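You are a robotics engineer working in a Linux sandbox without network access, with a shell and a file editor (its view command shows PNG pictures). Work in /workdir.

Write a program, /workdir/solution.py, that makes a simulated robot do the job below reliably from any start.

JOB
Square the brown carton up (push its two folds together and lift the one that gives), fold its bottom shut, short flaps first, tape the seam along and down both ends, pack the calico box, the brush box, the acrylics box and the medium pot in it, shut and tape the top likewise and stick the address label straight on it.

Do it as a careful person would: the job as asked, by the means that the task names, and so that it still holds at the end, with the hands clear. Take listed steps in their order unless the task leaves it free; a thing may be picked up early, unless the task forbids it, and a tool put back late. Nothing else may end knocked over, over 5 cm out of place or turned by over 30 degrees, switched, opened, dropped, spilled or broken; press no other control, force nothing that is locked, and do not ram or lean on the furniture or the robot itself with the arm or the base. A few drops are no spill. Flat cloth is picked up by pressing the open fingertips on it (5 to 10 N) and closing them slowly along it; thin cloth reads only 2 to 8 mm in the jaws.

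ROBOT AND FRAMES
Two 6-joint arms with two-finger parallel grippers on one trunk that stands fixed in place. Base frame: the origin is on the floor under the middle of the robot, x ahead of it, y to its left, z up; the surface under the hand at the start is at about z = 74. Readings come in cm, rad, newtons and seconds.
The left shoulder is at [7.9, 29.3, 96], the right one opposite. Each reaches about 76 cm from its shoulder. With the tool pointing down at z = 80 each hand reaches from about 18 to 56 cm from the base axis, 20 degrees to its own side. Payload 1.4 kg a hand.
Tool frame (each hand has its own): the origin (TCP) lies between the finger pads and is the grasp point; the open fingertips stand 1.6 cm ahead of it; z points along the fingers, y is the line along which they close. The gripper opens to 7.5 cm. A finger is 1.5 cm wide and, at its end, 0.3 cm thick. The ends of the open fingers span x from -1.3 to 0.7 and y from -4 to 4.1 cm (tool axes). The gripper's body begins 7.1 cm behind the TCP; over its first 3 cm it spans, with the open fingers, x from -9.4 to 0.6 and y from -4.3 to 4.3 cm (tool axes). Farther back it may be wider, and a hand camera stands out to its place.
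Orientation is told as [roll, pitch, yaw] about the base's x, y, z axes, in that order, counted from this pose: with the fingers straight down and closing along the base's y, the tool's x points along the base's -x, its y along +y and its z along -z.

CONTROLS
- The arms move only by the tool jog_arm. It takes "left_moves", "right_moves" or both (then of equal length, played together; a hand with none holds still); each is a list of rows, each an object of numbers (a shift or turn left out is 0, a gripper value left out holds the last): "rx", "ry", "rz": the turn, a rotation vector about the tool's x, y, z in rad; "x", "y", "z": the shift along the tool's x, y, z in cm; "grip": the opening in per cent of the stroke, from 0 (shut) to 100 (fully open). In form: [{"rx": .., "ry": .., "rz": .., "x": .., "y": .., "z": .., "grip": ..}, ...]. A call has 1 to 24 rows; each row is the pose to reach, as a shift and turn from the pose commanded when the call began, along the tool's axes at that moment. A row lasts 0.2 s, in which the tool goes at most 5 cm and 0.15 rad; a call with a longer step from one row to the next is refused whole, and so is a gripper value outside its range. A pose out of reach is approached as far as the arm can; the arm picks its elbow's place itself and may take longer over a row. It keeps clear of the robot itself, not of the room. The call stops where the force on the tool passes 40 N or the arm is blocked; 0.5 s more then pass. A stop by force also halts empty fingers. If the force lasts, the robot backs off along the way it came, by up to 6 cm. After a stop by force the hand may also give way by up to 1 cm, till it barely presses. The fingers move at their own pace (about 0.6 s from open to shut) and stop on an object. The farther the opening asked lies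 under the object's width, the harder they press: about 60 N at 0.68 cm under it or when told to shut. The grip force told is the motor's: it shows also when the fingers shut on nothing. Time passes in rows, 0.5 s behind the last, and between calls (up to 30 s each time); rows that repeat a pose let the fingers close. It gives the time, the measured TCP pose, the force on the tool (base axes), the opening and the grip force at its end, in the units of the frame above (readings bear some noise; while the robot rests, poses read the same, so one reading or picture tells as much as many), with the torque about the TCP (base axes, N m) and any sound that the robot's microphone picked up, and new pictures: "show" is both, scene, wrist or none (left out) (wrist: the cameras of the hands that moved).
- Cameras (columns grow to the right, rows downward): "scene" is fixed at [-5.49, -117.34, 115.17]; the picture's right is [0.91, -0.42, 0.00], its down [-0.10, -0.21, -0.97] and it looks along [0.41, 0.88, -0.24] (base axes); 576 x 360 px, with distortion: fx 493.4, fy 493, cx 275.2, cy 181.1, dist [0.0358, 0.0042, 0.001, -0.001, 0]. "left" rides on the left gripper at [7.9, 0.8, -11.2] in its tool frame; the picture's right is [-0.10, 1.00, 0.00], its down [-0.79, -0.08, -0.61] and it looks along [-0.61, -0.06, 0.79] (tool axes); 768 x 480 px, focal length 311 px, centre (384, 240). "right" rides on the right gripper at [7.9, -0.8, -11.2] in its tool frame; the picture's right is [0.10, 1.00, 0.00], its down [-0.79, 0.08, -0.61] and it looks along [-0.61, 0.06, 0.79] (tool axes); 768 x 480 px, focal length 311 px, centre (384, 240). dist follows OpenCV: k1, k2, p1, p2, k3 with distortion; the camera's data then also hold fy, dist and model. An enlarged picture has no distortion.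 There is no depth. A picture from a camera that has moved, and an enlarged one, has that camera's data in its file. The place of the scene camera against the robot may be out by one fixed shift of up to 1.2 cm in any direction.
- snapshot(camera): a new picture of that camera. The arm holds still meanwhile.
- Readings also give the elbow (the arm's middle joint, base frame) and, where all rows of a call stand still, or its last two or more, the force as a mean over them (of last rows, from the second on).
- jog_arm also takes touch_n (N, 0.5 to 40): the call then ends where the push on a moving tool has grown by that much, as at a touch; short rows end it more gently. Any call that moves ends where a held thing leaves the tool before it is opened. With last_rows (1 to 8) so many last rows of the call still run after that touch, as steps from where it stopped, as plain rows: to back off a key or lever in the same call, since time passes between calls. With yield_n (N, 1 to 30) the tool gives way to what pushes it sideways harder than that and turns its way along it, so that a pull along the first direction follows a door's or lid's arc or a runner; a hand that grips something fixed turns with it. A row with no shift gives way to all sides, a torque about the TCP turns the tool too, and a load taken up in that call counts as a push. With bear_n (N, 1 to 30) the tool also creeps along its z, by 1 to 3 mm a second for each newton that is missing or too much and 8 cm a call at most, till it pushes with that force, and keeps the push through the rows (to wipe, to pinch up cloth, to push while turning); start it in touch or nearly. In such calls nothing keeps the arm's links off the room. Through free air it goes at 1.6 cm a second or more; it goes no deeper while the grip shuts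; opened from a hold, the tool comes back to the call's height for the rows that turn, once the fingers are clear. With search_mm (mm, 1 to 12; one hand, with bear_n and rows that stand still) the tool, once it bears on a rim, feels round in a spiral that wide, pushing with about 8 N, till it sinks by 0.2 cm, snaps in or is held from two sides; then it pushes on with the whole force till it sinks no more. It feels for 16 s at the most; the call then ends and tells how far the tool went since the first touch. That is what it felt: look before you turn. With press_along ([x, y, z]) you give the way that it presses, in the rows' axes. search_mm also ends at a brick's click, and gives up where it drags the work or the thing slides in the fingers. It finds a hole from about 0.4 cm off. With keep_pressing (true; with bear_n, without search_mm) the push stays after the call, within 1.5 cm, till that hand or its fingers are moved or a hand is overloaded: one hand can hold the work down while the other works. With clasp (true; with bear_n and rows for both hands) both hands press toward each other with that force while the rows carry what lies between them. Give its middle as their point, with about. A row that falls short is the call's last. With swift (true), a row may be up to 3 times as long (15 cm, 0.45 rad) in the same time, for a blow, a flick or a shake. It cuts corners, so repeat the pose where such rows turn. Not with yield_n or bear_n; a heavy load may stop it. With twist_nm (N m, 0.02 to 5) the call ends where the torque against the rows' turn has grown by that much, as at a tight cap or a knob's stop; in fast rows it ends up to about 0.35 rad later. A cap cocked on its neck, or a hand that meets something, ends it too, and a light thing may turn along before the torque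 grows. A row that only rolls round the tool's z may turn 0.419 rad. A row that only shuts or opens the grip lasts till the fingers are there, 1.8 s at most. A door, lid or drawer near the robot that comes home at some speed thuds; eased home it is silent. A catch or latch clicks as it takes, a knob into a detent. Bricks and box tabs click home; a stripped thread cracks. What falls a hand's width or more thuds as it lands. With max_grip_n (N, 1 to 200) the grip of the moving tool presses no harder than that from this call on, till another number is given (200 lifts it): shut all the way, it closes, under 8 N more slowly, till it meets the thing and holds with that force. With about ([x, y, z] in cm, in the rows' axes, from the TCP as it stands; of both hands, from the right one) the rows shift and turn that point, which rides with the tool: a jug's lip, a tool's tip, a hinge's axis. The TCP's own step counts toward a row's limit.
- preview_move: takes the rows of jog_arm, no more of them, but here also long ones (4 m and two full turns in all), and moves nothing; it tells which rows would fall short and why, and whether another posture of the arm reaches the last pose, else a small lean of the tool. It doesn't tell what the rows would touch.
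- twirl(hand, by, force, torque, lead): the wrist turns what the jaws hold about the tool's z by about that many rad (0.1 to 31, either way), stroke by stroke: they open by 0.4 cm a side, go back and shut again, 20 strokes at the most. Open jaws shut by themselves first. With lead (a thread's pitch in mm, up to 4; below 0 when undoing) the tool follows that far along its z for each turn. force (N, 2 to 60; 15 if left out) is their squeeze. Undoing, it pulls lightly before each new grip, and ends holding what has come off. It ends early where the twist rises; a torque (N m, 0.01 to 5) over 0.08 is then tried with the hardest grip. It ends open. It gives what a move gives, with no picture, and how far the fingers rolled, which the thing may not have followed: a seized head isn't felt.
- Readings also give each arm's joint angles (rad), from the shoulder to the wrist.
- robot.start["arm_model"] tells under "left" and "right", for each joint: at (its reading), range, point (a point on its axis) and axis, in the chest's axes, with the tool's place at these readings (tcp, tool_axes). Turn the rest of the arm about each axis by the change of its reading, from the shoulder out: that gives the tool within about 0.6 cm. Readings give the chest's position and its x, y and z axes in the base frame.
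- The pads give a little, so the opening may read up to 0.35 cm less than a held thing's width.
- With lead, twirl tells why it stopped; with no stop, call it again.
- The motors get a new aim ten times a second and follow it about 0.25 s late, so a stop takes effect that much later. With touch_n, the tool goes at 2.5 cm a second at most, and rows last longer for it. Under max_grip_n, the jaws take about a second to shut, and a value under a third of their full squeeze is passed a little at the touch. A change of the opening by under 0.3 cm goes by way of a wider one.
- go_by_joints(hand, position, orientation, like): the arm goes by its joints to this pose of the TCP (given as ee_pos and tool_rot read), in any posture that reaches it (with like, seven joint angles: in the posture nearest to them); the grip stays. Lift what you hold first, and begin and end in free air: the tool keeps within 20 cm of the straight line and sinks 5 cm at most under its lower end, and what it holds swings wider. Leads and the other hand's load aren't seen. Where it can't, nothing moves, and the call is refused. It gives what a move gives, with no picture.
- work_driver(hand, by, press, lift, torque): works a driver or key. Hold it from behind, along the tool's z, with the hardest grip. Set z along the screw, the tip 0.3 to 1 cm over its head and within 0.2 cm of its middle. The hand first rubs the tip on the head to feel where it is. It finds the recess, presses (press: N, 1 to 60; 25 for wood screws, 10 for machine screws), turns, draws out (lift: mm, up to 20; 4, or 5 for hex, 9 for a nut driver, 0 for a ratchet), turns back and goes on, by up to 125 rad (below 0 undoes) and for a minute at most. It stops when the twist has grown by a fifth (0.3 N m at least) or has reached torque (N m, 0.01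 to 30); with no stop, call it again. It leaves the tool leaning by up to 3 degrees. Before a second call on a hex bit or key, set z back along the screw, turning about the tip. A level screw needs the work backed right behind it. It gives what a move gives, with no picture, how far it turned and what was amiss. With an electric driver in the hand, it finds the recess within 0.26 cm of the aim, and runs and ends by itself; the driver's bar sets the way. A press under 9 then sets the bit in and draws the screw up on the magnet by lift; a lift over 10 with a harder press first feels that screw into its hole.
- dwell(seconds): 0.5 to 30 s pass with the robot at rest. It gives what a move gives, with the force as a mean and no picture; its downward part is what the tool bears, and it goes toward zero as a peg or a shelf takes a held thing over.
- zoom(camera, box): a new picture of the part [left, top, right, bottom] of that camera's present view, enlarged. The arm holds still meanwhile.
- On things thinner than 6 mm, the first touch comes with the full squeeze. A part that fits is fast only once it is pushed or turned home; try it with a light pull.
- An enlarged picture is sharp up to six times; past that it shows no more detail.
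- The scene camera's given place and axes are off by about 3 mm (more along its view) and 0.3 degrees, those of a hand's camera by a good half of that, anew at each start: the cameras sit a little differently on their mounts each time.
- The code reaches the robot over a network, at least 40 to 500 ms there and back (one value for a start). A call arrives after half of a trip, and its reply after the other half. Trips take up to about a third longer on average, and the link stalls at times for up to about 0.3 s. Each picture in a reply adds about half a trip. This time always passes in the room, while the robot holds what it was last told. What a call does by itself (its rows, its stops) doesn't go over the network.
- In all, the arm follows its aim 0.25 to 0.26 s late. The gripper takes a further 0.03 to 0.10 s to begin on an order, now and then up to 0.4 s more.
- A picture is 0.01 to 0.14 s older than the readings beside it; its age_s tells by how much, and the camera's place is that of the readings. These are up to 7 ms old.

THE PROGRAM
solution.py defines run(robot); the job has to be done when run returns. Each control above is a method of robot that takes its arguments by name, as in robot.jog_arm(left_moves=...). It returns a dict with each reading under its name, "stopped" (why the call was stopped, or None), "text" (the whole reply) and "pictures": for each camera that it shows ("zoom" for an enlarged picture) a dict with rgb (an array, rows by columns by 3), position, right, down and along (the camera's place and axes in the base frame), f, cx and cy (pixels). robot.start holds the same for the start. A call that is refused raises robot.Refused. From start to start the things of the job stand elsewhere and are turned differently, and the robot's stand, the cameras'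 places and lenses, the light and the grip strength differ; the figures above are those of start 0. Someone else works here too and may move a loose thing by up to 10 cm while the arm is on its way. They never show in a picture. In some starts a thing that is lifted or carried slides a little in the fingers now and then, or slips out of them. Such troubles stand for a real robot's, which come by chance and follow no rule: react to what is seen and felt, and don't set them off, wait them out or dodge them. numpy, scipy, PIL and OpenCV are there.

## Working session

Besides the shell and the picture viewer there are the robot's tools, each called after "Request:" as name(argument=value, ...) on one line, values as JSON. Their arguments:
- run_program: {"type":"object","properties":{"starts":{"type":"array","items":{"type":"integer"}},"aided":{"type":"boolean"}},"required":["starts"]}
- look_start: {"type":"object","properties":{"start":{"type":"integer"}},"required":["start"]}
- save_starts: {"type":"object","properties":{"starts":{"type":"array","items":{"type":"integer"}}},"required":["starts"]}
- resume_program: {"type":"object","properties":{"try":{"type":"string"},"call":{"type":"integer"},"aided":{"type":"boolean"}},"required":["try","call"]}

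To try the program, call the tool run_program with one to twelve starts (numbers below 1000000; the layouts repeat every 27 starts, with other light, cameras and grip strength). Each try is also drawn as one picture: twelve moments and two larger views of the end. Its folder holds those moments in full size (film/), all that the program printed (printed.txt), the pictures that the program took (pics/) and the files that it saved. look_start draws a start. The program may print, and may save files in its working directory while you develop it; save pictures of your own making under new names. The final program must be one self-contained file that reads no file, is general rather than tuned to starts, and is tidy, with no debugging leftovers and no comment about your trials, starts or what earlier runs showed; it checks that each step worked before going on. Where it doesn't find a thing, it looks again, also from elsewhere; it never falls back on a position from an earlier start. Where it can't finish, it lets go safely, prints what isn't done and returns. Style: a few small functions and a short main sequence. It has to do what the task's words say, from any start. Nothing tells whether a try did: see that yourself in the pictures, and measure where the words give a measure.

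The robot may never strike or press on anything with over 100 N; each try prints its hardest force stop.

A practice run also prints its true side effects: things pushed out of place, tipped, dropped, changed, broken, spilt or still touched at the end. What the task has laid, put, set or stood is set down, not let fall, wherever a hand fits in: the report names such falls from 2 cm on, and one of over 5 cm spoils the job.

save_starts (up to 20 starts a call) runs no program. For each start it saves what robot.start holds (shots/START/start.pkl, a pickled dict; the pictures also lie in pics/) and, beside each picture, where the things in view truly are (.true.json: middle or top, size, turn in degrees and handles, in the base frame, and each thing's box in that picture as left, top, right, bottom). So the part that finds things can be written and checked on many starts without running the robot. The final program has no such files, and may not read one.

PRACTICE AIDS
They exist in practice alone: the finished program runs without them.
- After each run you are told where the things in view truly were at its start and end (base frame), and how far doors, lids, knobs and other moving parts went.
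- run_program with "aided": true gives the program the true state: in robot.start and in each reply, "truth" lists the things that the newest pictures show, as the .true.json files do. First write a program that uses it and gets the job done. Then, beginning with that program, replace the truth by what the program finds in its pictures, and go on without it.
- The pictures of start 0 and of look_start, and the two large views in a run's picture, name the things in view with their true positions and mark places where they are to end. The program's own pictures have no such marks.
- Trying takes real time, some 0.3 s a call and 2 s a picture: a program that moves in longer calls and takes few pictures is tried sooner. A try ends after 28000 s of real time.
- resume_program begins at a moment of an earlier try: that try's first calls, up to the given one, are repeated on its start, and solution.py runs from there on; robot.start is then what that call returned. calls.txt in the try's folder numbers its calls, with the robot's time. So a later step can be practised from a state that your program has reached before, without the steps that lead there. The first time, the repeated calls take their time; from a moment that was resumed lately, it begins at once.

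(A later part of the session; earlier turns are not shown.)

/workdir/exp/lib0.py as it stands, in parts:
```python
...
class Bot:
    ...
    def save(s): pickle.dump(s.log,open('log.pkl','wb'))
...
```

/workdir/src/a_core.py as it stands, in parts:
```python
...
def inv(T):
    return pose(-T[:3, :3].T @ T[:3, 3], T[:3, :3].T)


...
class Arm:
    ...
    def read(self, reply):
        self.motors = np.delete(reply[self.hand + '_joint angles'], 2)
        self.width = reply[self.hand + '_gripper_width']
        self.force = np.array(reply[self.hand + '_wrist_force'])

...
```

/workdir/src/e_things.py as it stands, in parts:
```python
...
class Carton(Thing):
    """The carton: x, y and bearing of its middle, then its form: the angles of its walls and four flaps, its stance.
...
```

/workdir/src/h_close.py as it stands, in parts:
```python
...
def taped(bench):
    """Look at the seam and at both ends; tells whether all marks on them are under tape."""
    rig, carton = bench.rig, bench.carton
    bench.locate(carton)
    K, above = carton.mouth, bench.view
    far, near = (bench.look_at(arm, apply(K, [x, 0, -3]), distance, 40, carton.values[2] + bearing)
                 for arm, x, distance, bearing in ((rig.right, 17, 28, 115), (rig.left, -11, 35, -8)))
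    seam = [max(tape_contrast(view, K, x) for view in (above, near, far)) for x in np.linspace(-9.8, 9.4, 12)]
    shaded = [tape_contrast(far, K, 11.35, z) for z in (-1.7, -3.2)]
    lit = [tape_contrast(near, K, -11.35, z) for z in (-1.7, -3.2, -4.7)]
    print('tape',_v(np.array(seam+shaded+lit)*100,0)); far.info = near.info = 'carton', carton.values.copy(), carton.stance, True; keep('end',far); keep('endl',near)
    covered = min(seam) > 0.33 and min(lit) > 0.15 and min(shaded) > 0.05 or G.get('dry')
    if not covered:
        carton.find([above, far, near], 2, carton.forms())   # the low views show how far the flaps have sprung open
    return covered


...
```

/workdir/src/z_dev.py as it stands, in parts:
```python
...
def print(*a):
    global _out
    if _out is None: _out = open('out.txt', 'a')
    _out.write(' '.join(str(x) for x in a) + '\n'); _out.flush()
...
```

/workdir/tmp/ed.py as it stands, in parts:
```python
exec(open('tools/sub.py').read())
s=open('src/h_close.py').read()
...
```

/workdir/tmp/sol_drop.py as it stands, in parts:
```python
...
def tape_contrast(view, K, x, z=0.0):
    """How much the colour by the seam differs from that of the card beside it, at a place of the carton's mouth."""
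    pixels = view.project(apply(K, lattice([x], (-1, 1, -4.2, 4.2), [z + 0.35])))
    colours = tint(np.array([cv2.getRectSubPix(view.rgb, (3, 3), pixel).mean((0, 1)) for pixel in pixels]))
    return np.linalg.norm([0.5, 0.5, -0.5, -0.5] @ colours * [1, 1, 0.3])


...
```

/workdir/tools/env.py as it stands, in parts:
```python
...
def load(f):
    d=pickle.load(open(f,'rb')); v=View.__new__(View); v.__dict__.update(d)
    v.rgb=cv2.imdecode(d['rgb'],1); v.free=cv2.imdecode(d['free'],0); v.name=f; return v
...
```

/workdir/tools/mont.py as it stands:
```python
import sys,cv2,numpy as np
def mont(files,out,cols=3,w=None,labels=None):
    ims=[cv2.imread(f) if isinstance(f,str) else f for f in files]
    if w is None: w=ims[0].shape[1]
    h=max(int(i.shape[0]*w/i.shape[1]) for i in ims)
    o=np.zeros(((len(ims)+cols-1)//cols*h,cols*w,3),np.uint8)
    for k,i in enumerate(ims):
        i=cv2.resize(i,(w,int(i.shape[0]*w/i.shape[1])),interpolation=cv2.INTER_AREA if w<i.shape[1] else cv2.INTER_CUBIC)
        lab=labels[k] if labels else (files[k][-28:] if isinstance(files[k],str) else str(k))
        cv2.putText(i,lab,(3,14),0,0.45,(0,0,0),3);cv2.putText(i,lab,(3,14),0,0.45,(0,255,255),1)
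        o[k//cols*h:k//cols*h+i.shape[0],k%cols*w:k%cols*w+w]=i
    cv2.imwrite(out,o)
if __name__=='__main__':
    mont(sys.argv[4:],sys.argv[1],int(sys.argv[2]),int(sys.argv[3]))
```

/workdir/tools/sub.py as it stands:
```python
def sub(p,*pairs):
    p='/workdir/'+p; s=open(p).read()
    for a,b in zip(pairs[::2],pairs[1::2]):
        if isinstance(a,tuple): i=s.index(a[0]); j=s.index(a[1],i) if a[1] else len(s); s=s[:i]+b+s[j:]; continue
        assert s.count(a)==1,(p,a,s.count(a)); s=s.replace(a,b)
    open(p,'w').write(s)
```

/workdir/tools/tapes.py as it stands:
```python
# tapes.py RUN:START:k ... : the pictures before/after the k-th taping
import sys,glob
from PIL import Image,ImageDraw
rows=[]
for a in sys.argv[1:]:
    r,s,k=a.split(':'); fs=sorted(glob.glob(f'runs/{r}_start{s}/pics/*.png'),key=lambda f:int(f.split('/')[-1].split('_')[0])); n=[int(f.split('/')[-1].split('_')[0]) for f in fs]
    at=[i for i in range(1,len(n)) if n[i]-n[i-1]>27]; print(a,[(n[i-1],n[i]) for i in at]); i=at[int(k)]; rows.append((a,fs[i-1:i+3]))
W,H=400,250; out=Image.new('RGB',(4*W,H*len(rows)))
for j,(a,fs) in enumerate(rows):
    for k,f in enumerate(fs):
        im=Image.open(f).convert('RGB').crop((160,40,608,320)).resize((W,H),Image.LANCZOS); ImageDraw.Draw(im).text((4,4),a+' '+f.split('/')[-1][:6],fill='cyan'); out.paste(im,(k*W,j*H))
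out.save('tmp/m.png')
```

View /workdir/tmp/ta.png

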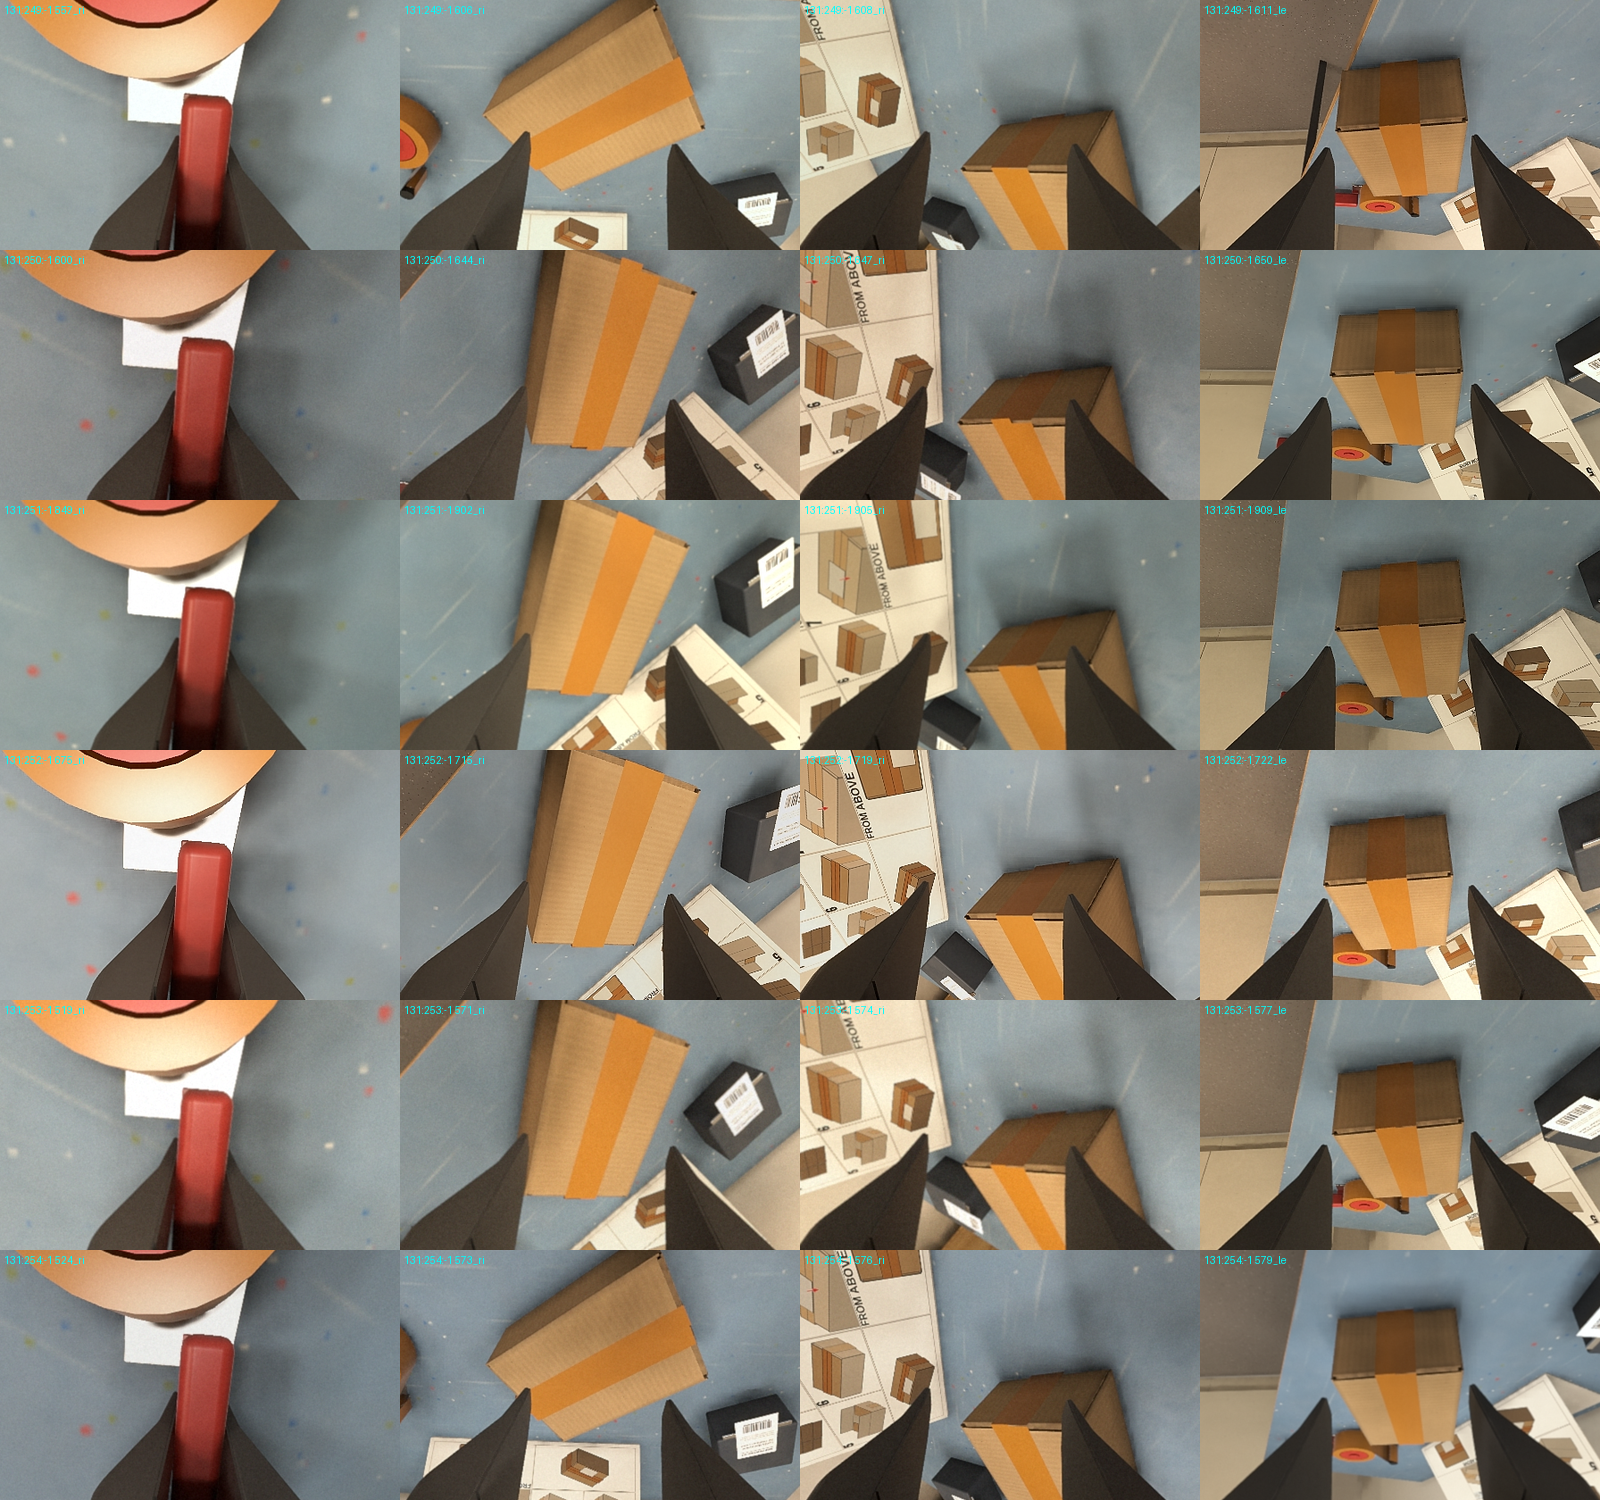

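View /workdir/tmp/tb.png

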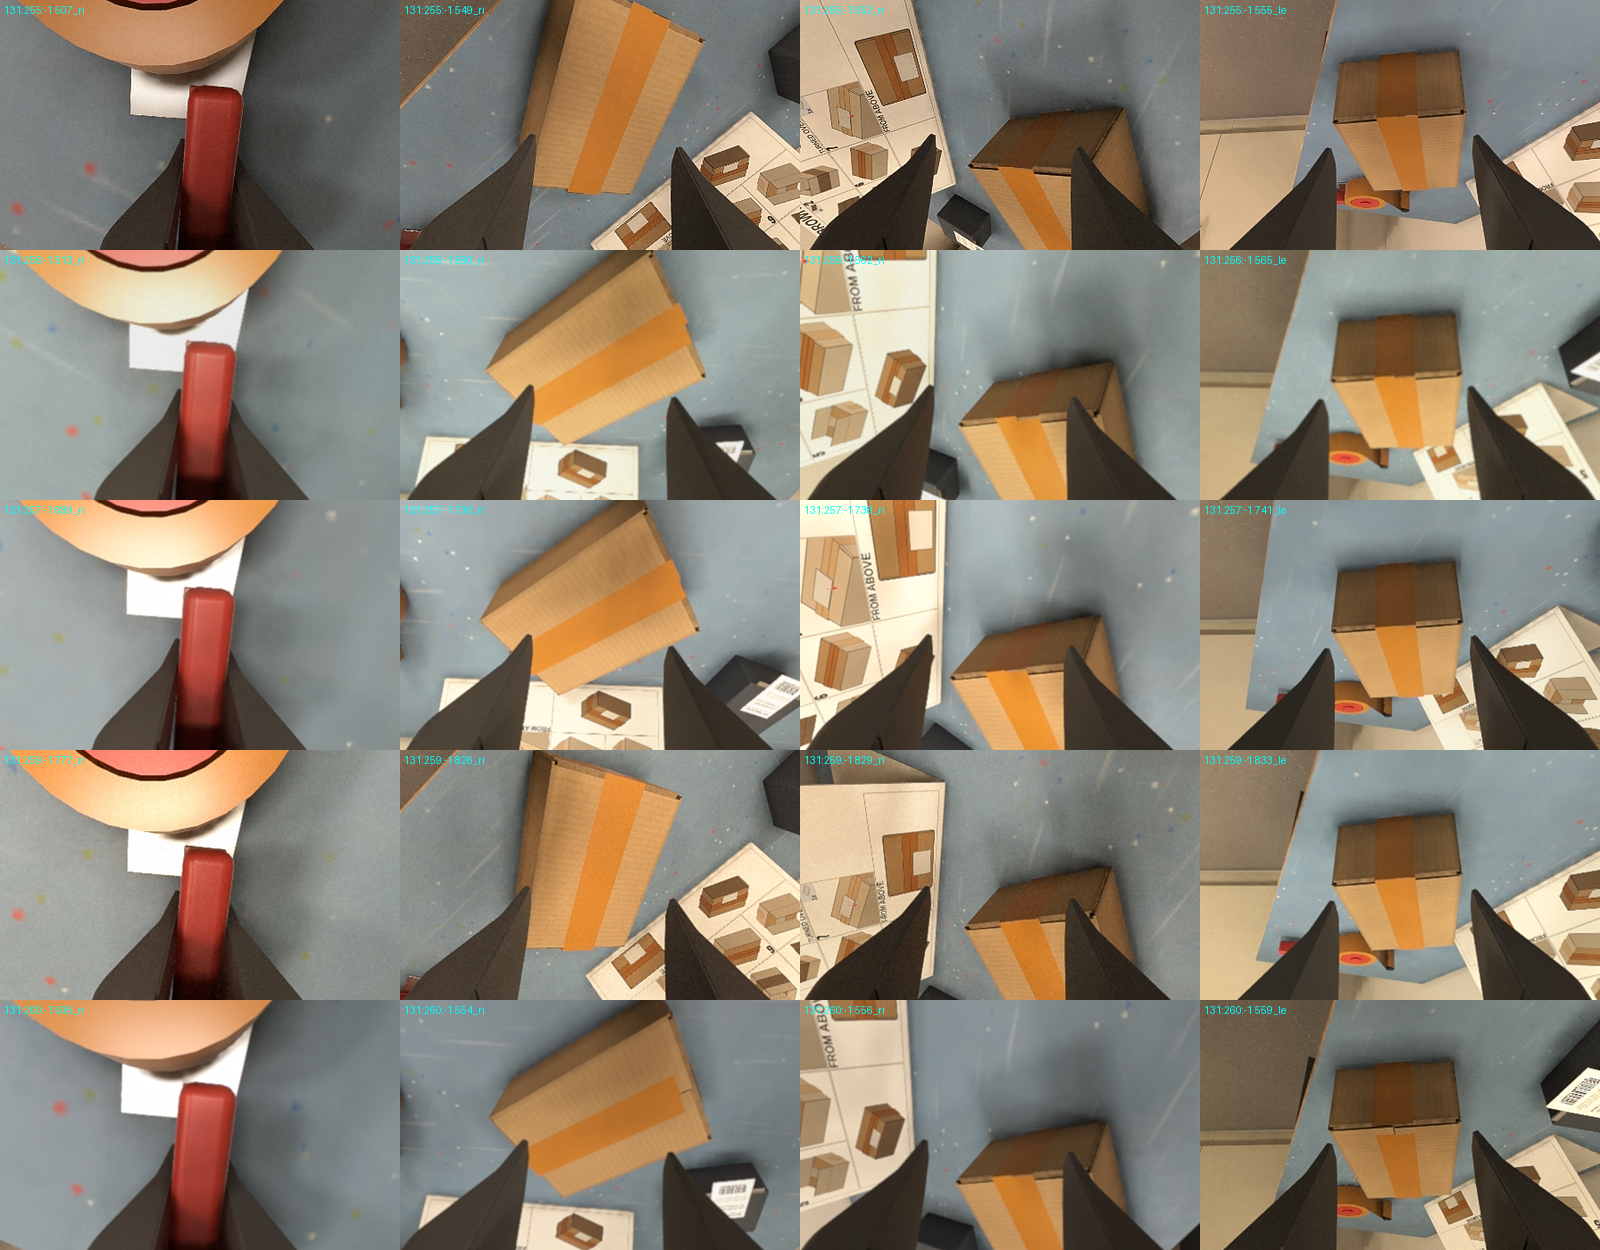

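```bash
cd /workdir && grep -n "def tape_contrast" -A16 src/h_close.py; grep -n "def keep" -A10 src/z_dev.py; grep -ln "endl" tmp/*.py tools/*.py; find runs -name "*endl*" | wc -l; find runs -name "*endl*" | sed 's/_start.*//' | sort | uniq -c | tail -8;  find runs -name "*endl*" | tail -2; python3 - <<'E'
from PIL import Image
import numpy as np
d='runs/131_start260/pics/'
out=Image.new('RGB',(1500,500))
for k,(f,b) in enumerate([('554_right.png',(400,80,560,240)),('559_left.png',(300,90,460,250)),('602_right.png',(330,30,570,270))]):
    a=np.array(Image.open(d+f).convert('RGB').crop(b).resize((500,500),Image.LANCZOS)).astype(float)
    out.paste(Image.fromarray(np.clip(a*1.35,0,255).astype('uint8')),(500*k,0))
out.save('tmp/z.png')
E
```

```text
59:def keep(tag, view):
60-    R = G['rec']; os.makedirs('v', exist_ok=True)
61-    cv2.imwrite(f'v/{R.n:03d}_{tag}.jpg', view.rgb[:, :, ::-1], [1, 95])
62-    d = dict(view.__dict__); d['arm'] = None; d['hand'] = view.arm.hand if view.arm else None; d['truth'] = {k: R.truth[k] for k in R.fresh}
63-    d['poses'] = {h: a.pose for h, a in G['rig'].arms.items()}; d['joints'] = {h: a.joints for h, a in G['rig'].arms.items()}; d['widths'] = {h: a.width for h, a in G['rig'].arms.items()}
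64-    d['rgb'] = cv2.imencode('.png', view.rgb)[1]; d['free'] = cv2.imencode('.png', view.free)[1]
65-    d = {k: v for k, v in d.items() if not k.startswith('_')}
66-    pickle.dump(d, open(f'v/{R.n:03d}_{tag}.pkl', 'wb'))
67-class _P(pickle.Pickler):
68-    def persistent_id(s, o):
69-        if o is G['rig']: return 'rig'
tmp/sol_drop.py
tmp/t.py
tools/t_strip.py
280
     28 runs/110
     58 runs/111
     64 runs/114
     12 runs/115
      4 runs/116
      4 runs/117
     58 runs/118
     12 runs/124
runs/111_start81/v/494_endl.jpg
runs/111_start81/v/208_endl.jpg
```

View /workdir/tmp/z.png

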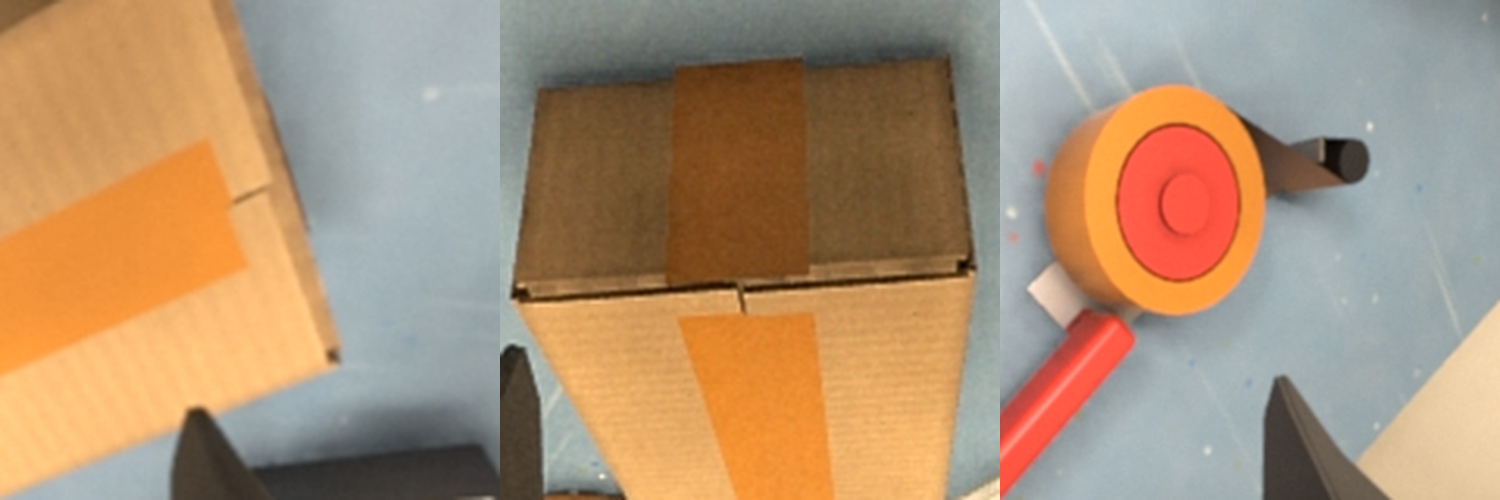

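```bash
cd /workdir && grep -n "def tape_contrast" -A16 src/*.py; cat tools/t_strip.py; grep -n "^class View" -A45 src/*.py | cut -d- -f3-
```

```text
src/d_see.py:34:def tape_contrast(view, K, x, z=0.0):
src/d_see.py-35-    """How much the colour by the seam differs from that of the card beside it, at a place of the carton's mouth."""
src/d_see.py-36-    pixels = view.project(apply(K, lattice([x], (-1, 1, -4.2, 4.2), [z + 0.35])))
src/d_see.py-37-    colours = tint(np.array([cv2.getRectSubPix(view.rgb, (3, 3), pixel).mean((0, 1)) for pixel in pixels]))
src/d_see.py-38-    return np.linalg.norm([0.5, 0.5, -0.5, -0.5] @ colours * [1, 1, 0.3])
src/d_see.py-39-
src/d_see.py-40-
src/d_see.py-41-def prism(outline, low, high):
src/d_see.py-42-    return np.array([[x, y, z] for z in (low, high) for x, y in outline], float)
src/d_see.py-43-
src/d_see.py-44-
src/d_see.py-45-def block(xs, ys, zs):
src/d_see.py-46-    return prism([(xs[0], ys[0]), (xs[1], ys[0]), (xs[1], ys[1]), (xs[0], ys[1])], *zs)
src/d_see.py-47-
src/d_see.py-48-
src/d_see.py-49-def drum(x, y, radius, zs):
src/d_see.py-50-    return prism([(x, y) + radius * toward(a, 0)[:2] for a in range(0, 360, 20)], *zs)
exec(open('tools/env.py').read())
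# unrolled picture of the seam and both ends: far view | near view
def unroll(v,K,s0,s1,res=11):
    s=np.arange(s0,s1,1/res); y=np.arange(-4,4,1/res); S,Y=np.meshgrid(s,y)
    P=np.stack([np.clip(S,-11.37,11.37),Y,.35-np.maximum(np.abs(S)-11.37,0)],-1)
    u=v.project(apply(K,P.reshape(-1,3))).reshape(*S.shape,2).astype(np.float32)
    return cv2.remap(v.rgb,u[...,0],u[...,1],cv2.INTER_CUBIC)
rows=[]
for f in sys.argv[2:]:
    far=load(f); near=load(f.replace('_end.','_endl.')); c=Carton(); c.values=far.info[1]
    im=np.hstack([unroll(near,c.mouth,-20,12),np.zeros((88,4,3),np.uint8),unroll(far,c.mouth,2,20)]).copy()
    cv2.putText(im,f.split('start')[1][:-8].replace('/v/',':'),(2,12),0,.42,(0,0,255),1); rows.append(im)
if len(rows)%2: rows.append(rows[0]*0)
cv2.imwrite(sys.argv[1],np.vstack([np.hstack(rows[i:i+2]) for i in range(0,len(rows),2)])[...,::-1])
src/b_calib.py:9:class View:
    """A picture with the place of its camera."""

    def __init__(self, picture, arm=None):
        self.rgb, self.arm = picture['rgb'], arm
        self.K = np.array([[picture['f'], 0, picture['cx'] - 0.5],
                           [0, picture.get('fy', picture['f']), picture['cy'] - 0.5], [0, 0, 1]])
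        self.free = np.full(self.rgb.shape[:2], 255, np.uint8)
        if arm is None:
            self.T = pose(picture['position'], np.array([picture['right'], picture['down'], picture['along']]).T)
            if 'dist' in picture:
                self.rgb = cv2.undistort(self.rgb, self.K, np.array(picture['dist'], float))
        else:
            self.motors, self.grey = arm.joints - arm.offset, arm.grey
            self.T = arm.pose @ arm.camera
            self.mask_gripper(arm)

    def mask_gripper(self, arm):
        half = arm.width / 2
        finger = np.array([[x, half + y, z] for xs, ys, z in (((-1.5, 0.9), (-0.3, 0.7), 2.0),
                                                            ((-9.4, 1.0), (-0.3, 2.2), -6.5))
                           for x in xs for y in ys])
        body = [[x, y, z] for x in (-9.4, 1.0) for y in (-max(half + 2.2, 4.4), max(half + 2.2, 4.4))
                for z in (-6.6, -12)]
        for part in (finger, finger * [1, -1, 1], body):
            paint(self.free, self.project(apply(arm.pose, part)), 0)

    def project(self, points):
        p = apply(inv(self.T), points) @ self.K.T
        return p[..., :2] / np.maximum(p[..., 2:], 0.5)

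    def rays(self, pixels):
        pixels = np.asarray(pixels, float)
        ones = np.ones(pixels.shape[:-1] + (1,))
        return np.concatenate([pixels, ones], -1) @ np.linalg.inv(self.K).T @ self.T[:3, :3].T

    def cast(self, points, z):
        """The x and y at which the lines of sight through points meet a level."""
        rays = points - self.T[:3, 3]
        return self.T[:2, 3] + rays[:, :2] * (z - self.T[2, 3]) / np.minimum(rays[:, 2:], -5)

    def flatten(self, frame, size, scale):
        """The picture as it lies in a frame's xy plane (columns x, rows y), and where it is valid."""
        H = self.K @ (inv(self.T) @ frame)[:3, [0, 1, 3]] / [scale, scale, 1]
        shape = int(size[0] * scale), int(size[1] * scale)
        flat = cv2.warpPerspective(self.rgb, H, shape, flags=cv2.WARP_INVERSE_MAP | cv2.INTER_LINEAR)
```

```bash
cd /workdir && cat > tmp/t9.py <<'E'
exec(open('tools/env.py').read())
import glob,collections
res=[]
for f in sorted(glob.glob('runs/*/v/*_endl.pkl')):
    near=load(f); far=load(f.replace('_endl.','_end.')); c=Carton(); c.values=near.info[1]; K=c.mouth
    seam=[max(tape_contrast(v,K,x) for v in (near,far)) for x in np.linspace(-9.8,9.4,12)]
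    shaded=[tape_contrast(far,K,11.35,z) for z in (-1.7,-3.2)]; lit=[tape_contrast(near,K,-11.35,z) for z in (-1.7,-3.2,-4.7)]
    ok=min(seam)>.33 and min(lit)>.15 and min(shaded)>.05
    S=np.arange(-2.4,1.7,0.2)
    a=np.array([tape_contrast(near,K,-11.35-min(s,0),-max(s,0)) for s in S])
    b=np.array([tape_contrast(far,K,11.35+min(s,0),-max(s,0)) for s in S])
    if ok: res.append(((a<.15).sum(),(b<.06).sum(),f,a,b))
print(len(res),sorted(collections.Counter(r[0] for r in res).items()),sorted(collections.Counter(r[1] for r in res).items()))
for r in sorted(res,key=lambda r:-r[0])[:7]: print(r[0],r[2],(r[3]*100).astype(int))
for r in sorted(res,key=lambda r:-r[1])[:5]: print(r[1],r[2],(r[4]*100).astype(int))
open('tmp/l.txt','w').write(' '.join(r[2].replace('_endl','_end') for r in sorted(res,key=lambda r:-r[0])[:8]+sorted(res,key=lambda r:-r[1])[:6]))
E
time python3 tmp/t9.py; python3 tools/t_strip.py tmp/z.png $(cat tmp/l.txt); python3 tools/tapes.py 131:249:0 131:250:1 131:251:0 131:252:1 131:253:0 131:254:0 131:255:0 131:256:0 131:257:0 131:259:3 131:260:0 >/dev/null; python3 -c "
from PIL import Image
im=Image.open('tmp/m.png'); o=Image.new('RGB',(2400,1500)); o.paste(im.crop((400,0,1600,1500)),(0,0)); o.paste(im.crop((400,1500,1600,2750)),(1200,0)); o.resize((1800,1125),Image.LANCZOS).save('tmp/ta.png')"
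```

```text
89 [(np.int64(0), 89)] [(np.int64(0), 89)]
0 runs/109_start10/v/245_endl.pkl [54 55 55 56 56 57 57 57 52 44 39 44 59 76 70 66 67 68 66 62 59]
0 runs/109_start24/v/241_endl.pkl [52 52 50 50 52 54 54 52 51 52 53 56 57 43 37 56 74 58 52 55 54]
0 runs/109_start25/v/231_endl.pkl [59 59 58 58 58 59 60 60 63 69 64 43 40 52 75 52 43 45 45 43 42]
0 runs/109_start25/v/480_endl.pkl [58 58 59 58 58 59 59 59 59 60 62 69 65 45 38 42 46 31 25 30 30]
0 runs/109_start32/v/329_endl.pkl [57 56 56 56 55 53 52 52 55 58 59 59 59 50 35 24 44 77 65 57 55]
0 runs/109_start32/v/576_endl.pkl [53 54 56 58 58 59 57 56 56 56 56 57 62 62 40 32 43 54 46 36 34]
0 runs/109_start33/v/228_endl.pkl [50 51 51 51 51 51 51 51 55 55 48 33 37 61 88 81 74 75 74 74 72]
0 runs/109_start10/v/245_endl.pkl [67 68 68 67 67 67 67 67 67 68 69 70 65 57 54 53 43 42 38 18 13]
0 runs/109_start24/v/241_endl.pkl [65 64 65 65 65 66 65 67 67 55 50 43 33 28 17 14 15 15 14 13 13]
0 runs/109_start25/v/231_endl.pkl [64 63 63 63 63 62 61 62 64 68 58 47 46 30 28 27 13 12 13 14 14]
0 runs/109_start25/v/480_endl.pkl [65 64 63 64 64 63 62 63 63 62 65 68 55 44 42 38 40 26 14 13 15]
0 runs/109_start32/v/329_endl.pkl [62 62 61 62 61 63 62 57 61 40 34 27 23 14 12 12 12 12 12 12 11]
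real	0m4.815s
user	0m4.334s
sys	0m0.156s
```

View /workdir/tmp/z.png

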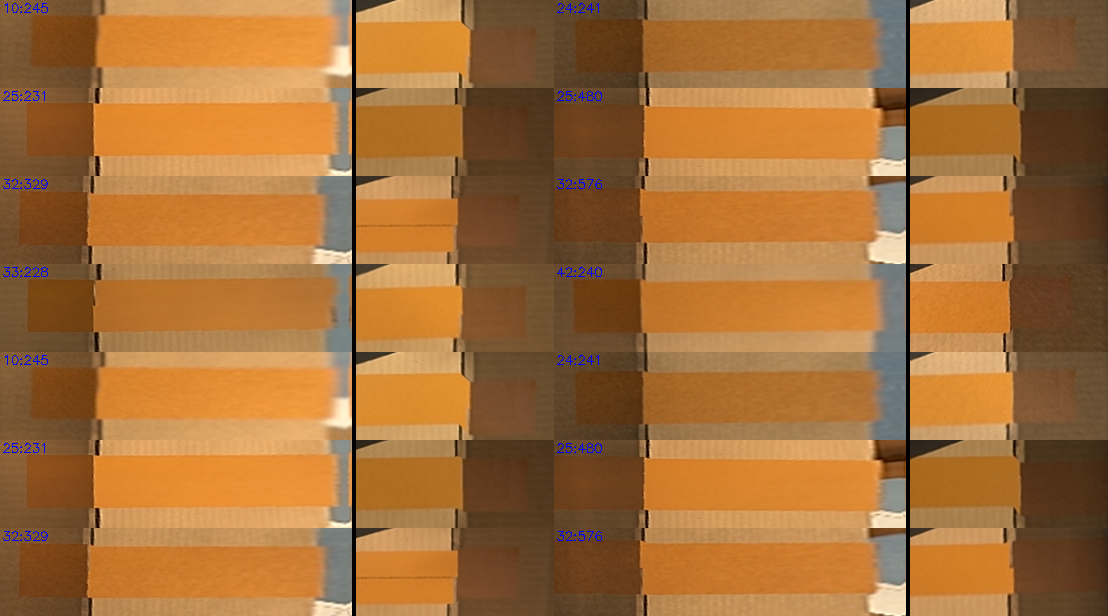

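View /workdir/tmp/ta.png

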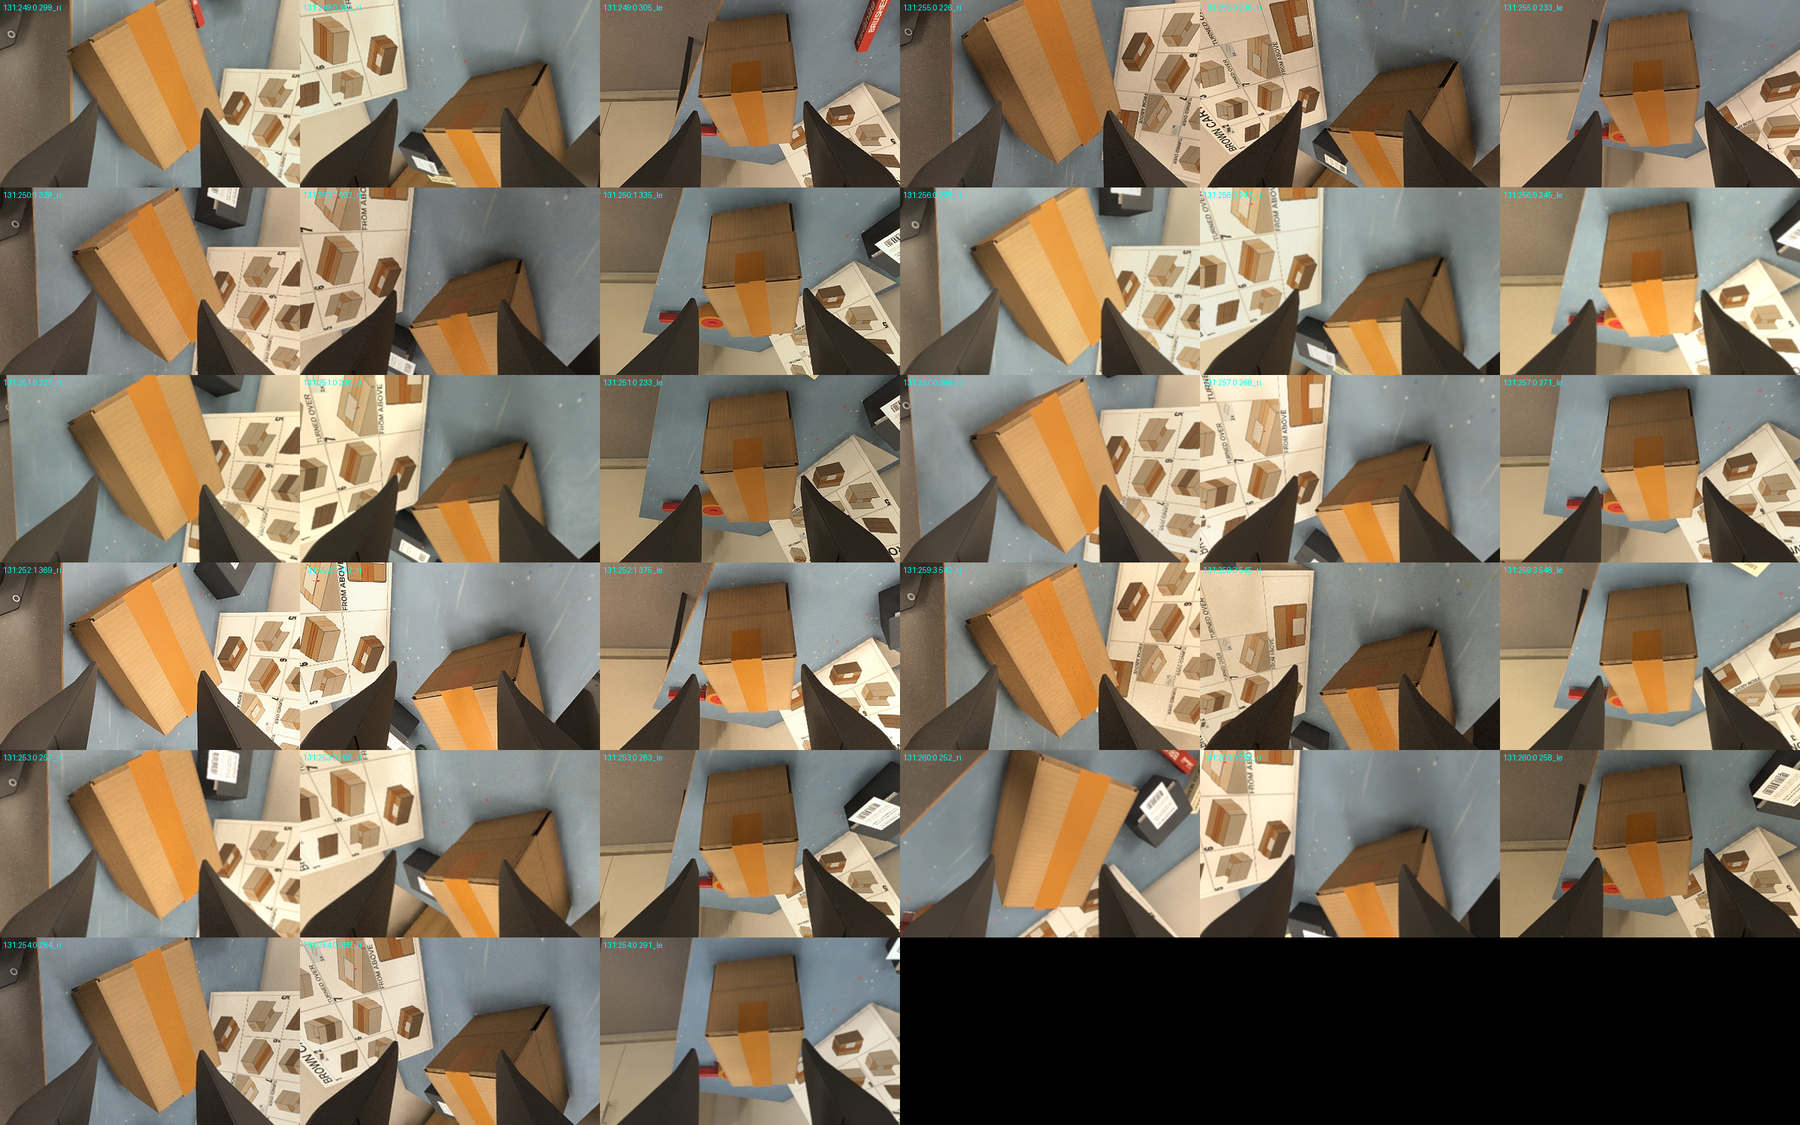

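```bash
cd /workdir && python3 - <<'E'
exec(open('tools/sub.py').read())
sub('src/h_close.py',"""    shaded = [tape_contrast(far, K, 11.35, z) for z in (-1.7, -3.2)]
    lit = [tape_contrast(near, K, -11.35, z) for z in (-1.7, -3.2, -4.7)]
""","""    round_edge = [(11.35 + min(way, 0), -max(way, 0)) for way in (*np.arange(-1.9, 1.8, 0.3), 3.2, 4.7)]
    shaded = [tape_contrast(far, K, x, z) for x, z in round_edge[:-1]]
    lit = [tape_contrast(near, K, -x, z) for x, z in round_edge]
""")
E
cat > tmp/t9.py <<'E'
exec(open('tools/env.py').read())
import glob,json
R=[]
edge=[(11.35 + min(way, 0), -max(way, 0)) for way in (*np.arange(-1.9, 1.8, 0.3), 3.2, 4.7)]
for f in sorted(glob.glob('runs/*/v/*_endl.pkl')):
    near=load(f); far=load(f.replace('_endl.','_end.')); c=Carton(); c.values=near.info[1]; K=c.mouth
    seam=[max(tape_contrast(v,K,x) for v in (near,far)) for x in np.linspace(-9.8,9.4,12)]
    shaded=[tape_contrast(far,K,11.35,z) for z in (-1.7,-3.2)]; lit=[tape_contrast(near,K,-11.35,z) for z in (-1.7,-3.2,-4.7)]
    if min(seam)>.33 and min(lit)>.15 and min(shaded)>.05:
        R.append((min(tape_contrast(far,K,x,z) for x,z in edge[:-1]),min(tape_contrast(near,K,-x,z) for x,z in edge)))
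print(np.sort(np.array(R)*100,0)[:6].T)
# the gap at 260: camera from the end wall's corners in the picture
rgb=cv2.imread('runs/131_start260/pics/559_left.png')[...,::-1].copy(); near.rgb=rgb
px=(np.array([[513,292],[976,265],[537,88],[950,58]])-[500,0])*160/500+[300,90]
P=np.array([[-11.35,-7.85,.2],[-11.35,7.85,.2],[-11.35,-7.85,-9.9],[-11.35,7.85,-9.9]])
for sg in (1,-1):
    ok,r,t=cv2.solvePnP(P*[1,sg,1],px.astype(float),near.K,None,flags=cv2.SOLVEPNP_IPPE); T=np.eye(4); T[:3,:3]=cv2.Rodrigues(r)[0]; T[:3,3]=t.ravel(); near.T=inv(T)
    if near.T[0,3]<-12: print(near.T[:3,3],[int(100*tape_contrast(near,np.eye(4),-x,z)) for x,z in edge])
E
python3 tmp/t9.py; python3 tools/tapes.py 131:250:0 131:251:1 131:251:2 131:252:0 131:258:0 131:259:0 131:259:1 131:259:2 >/dev/null; python3 -c "
from PIL import Image
im=Image.open('tmp/m.png'); o=Image.new('RGB',(2400,1000)); o.paste(im.crop((400,0,1600,1000)),(0,0)); o.paste(im.crop((400,1000,1600,2000)),(1200,0)); o.resize((1920,800),Image.LANCZOS).save('tmp/ta.png')"; grep -n "^class Roller" -A112 src/h_close.py | cut -d- -f2- | cut -c1-170
```

```text
[[ 6.51  7.54  8.25  8.64  8.84  8.85]
 [21.71 24.06 25.87 25.99 26.78 27.15]]
[-36.52   2.37  21.4 ] [46, 18, 3, 0, 0, 2, 3, 31, 46, 41, 42, 42, 43, 39, 35]
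330:class Roller:
    """Leads the roller of the held tape gun: x runs along the seam, z is the height over it."""

    def __init__(self, bench):
        self.rig, self.arm, self.grasp = bench.rig, bench.rig.right, bench.rig.right.grasp
        self.K = bench.carton.mouth @ shift(0, 0.45, 0.35)   # the gun's weight bends the wrist aside
        self.arm.tip = apply(inv(self.grasp), Gun.ROLLER)

    @property
    def place(self):
        return apply(inv(self.K) @ self.arm.pose, self.arm.tip)[::2]

    def stage(self, x, z, tilt, push_x=0.0, push_z=0.0):
        away = np.interp(x, [-12.3, -10.5], [8, 0])   # from the left elbow
        T = self.K @ shift(x, 0, z) @ turn('x', 90 + away) @ turn('z', tilt - 90) @ shift(*-Gun.ROLLER)
        return T @ self.grasp, self.K[:3, :3] @ [push_x, 0, push_z]

    def roll(self, *steps, braced=False, speed=3, hold=0):
        """Take the roller through steps; a bracing left hand pushes back."""
        way = [self.stage(*step) for step in steps]
        self.rig.move(self.rig.left.bracing(way) if braced else None, way, speed=speed, hold=hold); say(_v(steps[-1]),'r')
        return self.place

    def roll_to(self, x, z, tilt, push_x=0.0, push_z=0.0, **options):
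        """Bring the roller to a place, making up for the soft arm's lag; pressed on, it does not roll back."""
        aim, pressed = np.array([x, z], float), np.abs([push_x, push_z]) > 1
        ahead = aim - self.place
        for _ in range(4):
            lag = (x, z) - self.roll((*aim, tilt, push_x, push_z), hold=1, **options)
            require(np.abs(lag).max() < 3.6, 'the tape gun ran off the carton')
            lag *= ~pressed & ((lag * ahead > 0) | ~pressed.any())
            if np.abs(lag).max() < 0.5:
                break
            aim += 0.6 * lag
        return self.place

    def raising_way(self):
        """The way that turns the gun from lying to upright, with its nose just over the table."""
        def held(x, y, bearing, pitch):
            T = self.K @ shift(x, y) @ turn('z', bearing) @ turn('y', pitch) @ shift(-3.7, -1, -2.9)
            return shift(z=TABLE + 3 - apply(T, [15.4, 0, 0])[2]) @ T @ self.grasp
        return [held(*step) for step in ((27, -16, 110, 26), (24, -17, 135, 42), (23, -18, 160, 53),
                                         (23, -17, 210, 62), (24, -10, 255, 74), (25, -1, 270, 82))]

    def up_far_end(self):
        self.roll((17, -5, 10), (14.5, -5, 8), speed=10)
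        self.roll((12.6, -5, 5))
        wall = self.roll_to(12.7, -5, 5, -5, braced=True)[0]
        self.roll_to(wall, -0.8, 5, -5, braced=True)
        self.roll((wall, -0.8, 5), (wall, 2.4, 2), braced=True)
        self.K = self.K @ shift(wall - 12.65)

    def line_up(self, press_on, aside):
        """Past a corner the roller lays tape only in line with the strip: try to both sides till the tape is heard."""
        K = self.K
        for more in (0, -0.8, 0.8, 0):
            self.K, self.rig.heard = K @ shift(y=aside + more), ''
            surface = press_on()
            if 'rip' in self.rig.heard or G.get('dry'):
                break
        return surface

    def press_on_top(self):
        self.roll_to(8.9, 2.3, 0)
        x, top = self.roll((9, 1, 0), hold=2)
        return self.roll((x, top, 0, -0.3, -7), hold=2)[1]

    def press_on_near_end(self):
        self.roll_to(-13.8, -2, 47)
        wall = self.roll((-12.5, -2.2, 47), hold=2)[0]
        return min(self.roll_to(wall, -1.7, 47, 6)[0], wall + 1.3)   # the carton may slide

    def along_seam(self):
        top = self.line_up(self.press_on_top, -0.25)
        top = self.roll_to(5.7, top, 10, -0.5, -7)[1]
        self.rig.move(lift_off(self.rig.left, 4) + [self.K @ edge_at([0, 9, 3], -68, 33)])
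        for x, tilt in ((-2, 25), (-7.5, 38), (-9.6, 42)):
            top = self.roll_to(x, top, tilt, -0.8, -7.5, speed=4)[1]
        return top

    def brace(self):
        """Pin the carton with the left hand against the roller's push, as hard as the arm allows."""
        T = self.K @ edge_at([1, 4.5, 0], -62, 37)
        self.rig.move([shift(z=2) @ T, T, (T, -8 * UP)], speed=8, hold=0)
        for press in (11.5, 10.5, 9.5, 8.5):
            self.rig.move((T, self.K[:3, :3] @ [-0.24 * press, 0, -press]), speed=8); say('brace','l')
            if not self.rig.reply['stopped']:
                break

    def down_near_end(self, top):
        self.roll((*self.place, 42), (-11.5, top + 0.3, 45), (-13.5, top, 47))
        self.brace()
        wall = self.line_up(self.press_on_near_end, -0.45)
        self.roll_to(wall, -5.6, 47, 6); shot('down',self.K[:3,3],18)
        self.roll((wall, -5.3, 47, 2), (wall - 0.4, -5.3, 28, 2), (wall - 2.4, -5, 28), speed=4)


def run_tape(bench):
    """Roll the tape up the far end, along the seam and down the near end, and cut it there."""
    rig, arm, roller = bench.rig, bench.rig.right, Roller(bench)
    raising = roller.raising_way()
    rig.move(right=lift_off(arm, 3.5) + raising, speed=12, hold=0)
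    with contextlib.suppress(Unfinished):
        roller.up_far_end()
        roller.down_near_end(roller.along_seam())
    x, z = roller.place
    rig.move(lift_off(rig.left, 5), [(arm.pose, FREE), roller.stage(1.08 * x, 6, 20 - 0.7 * x)], speed=10)
    bench.travel(PARK['left'])
    roller.roll((17, 6, 25), (20, 3, 10), speed=18)
    rig.move(right=raising[::-1] + [shift(z=5) @ bench.gun.pose @ roller.grasp], speed=12, hold=0)
    require(arm.load, 'the tape gun slipped out of the fingers')
```

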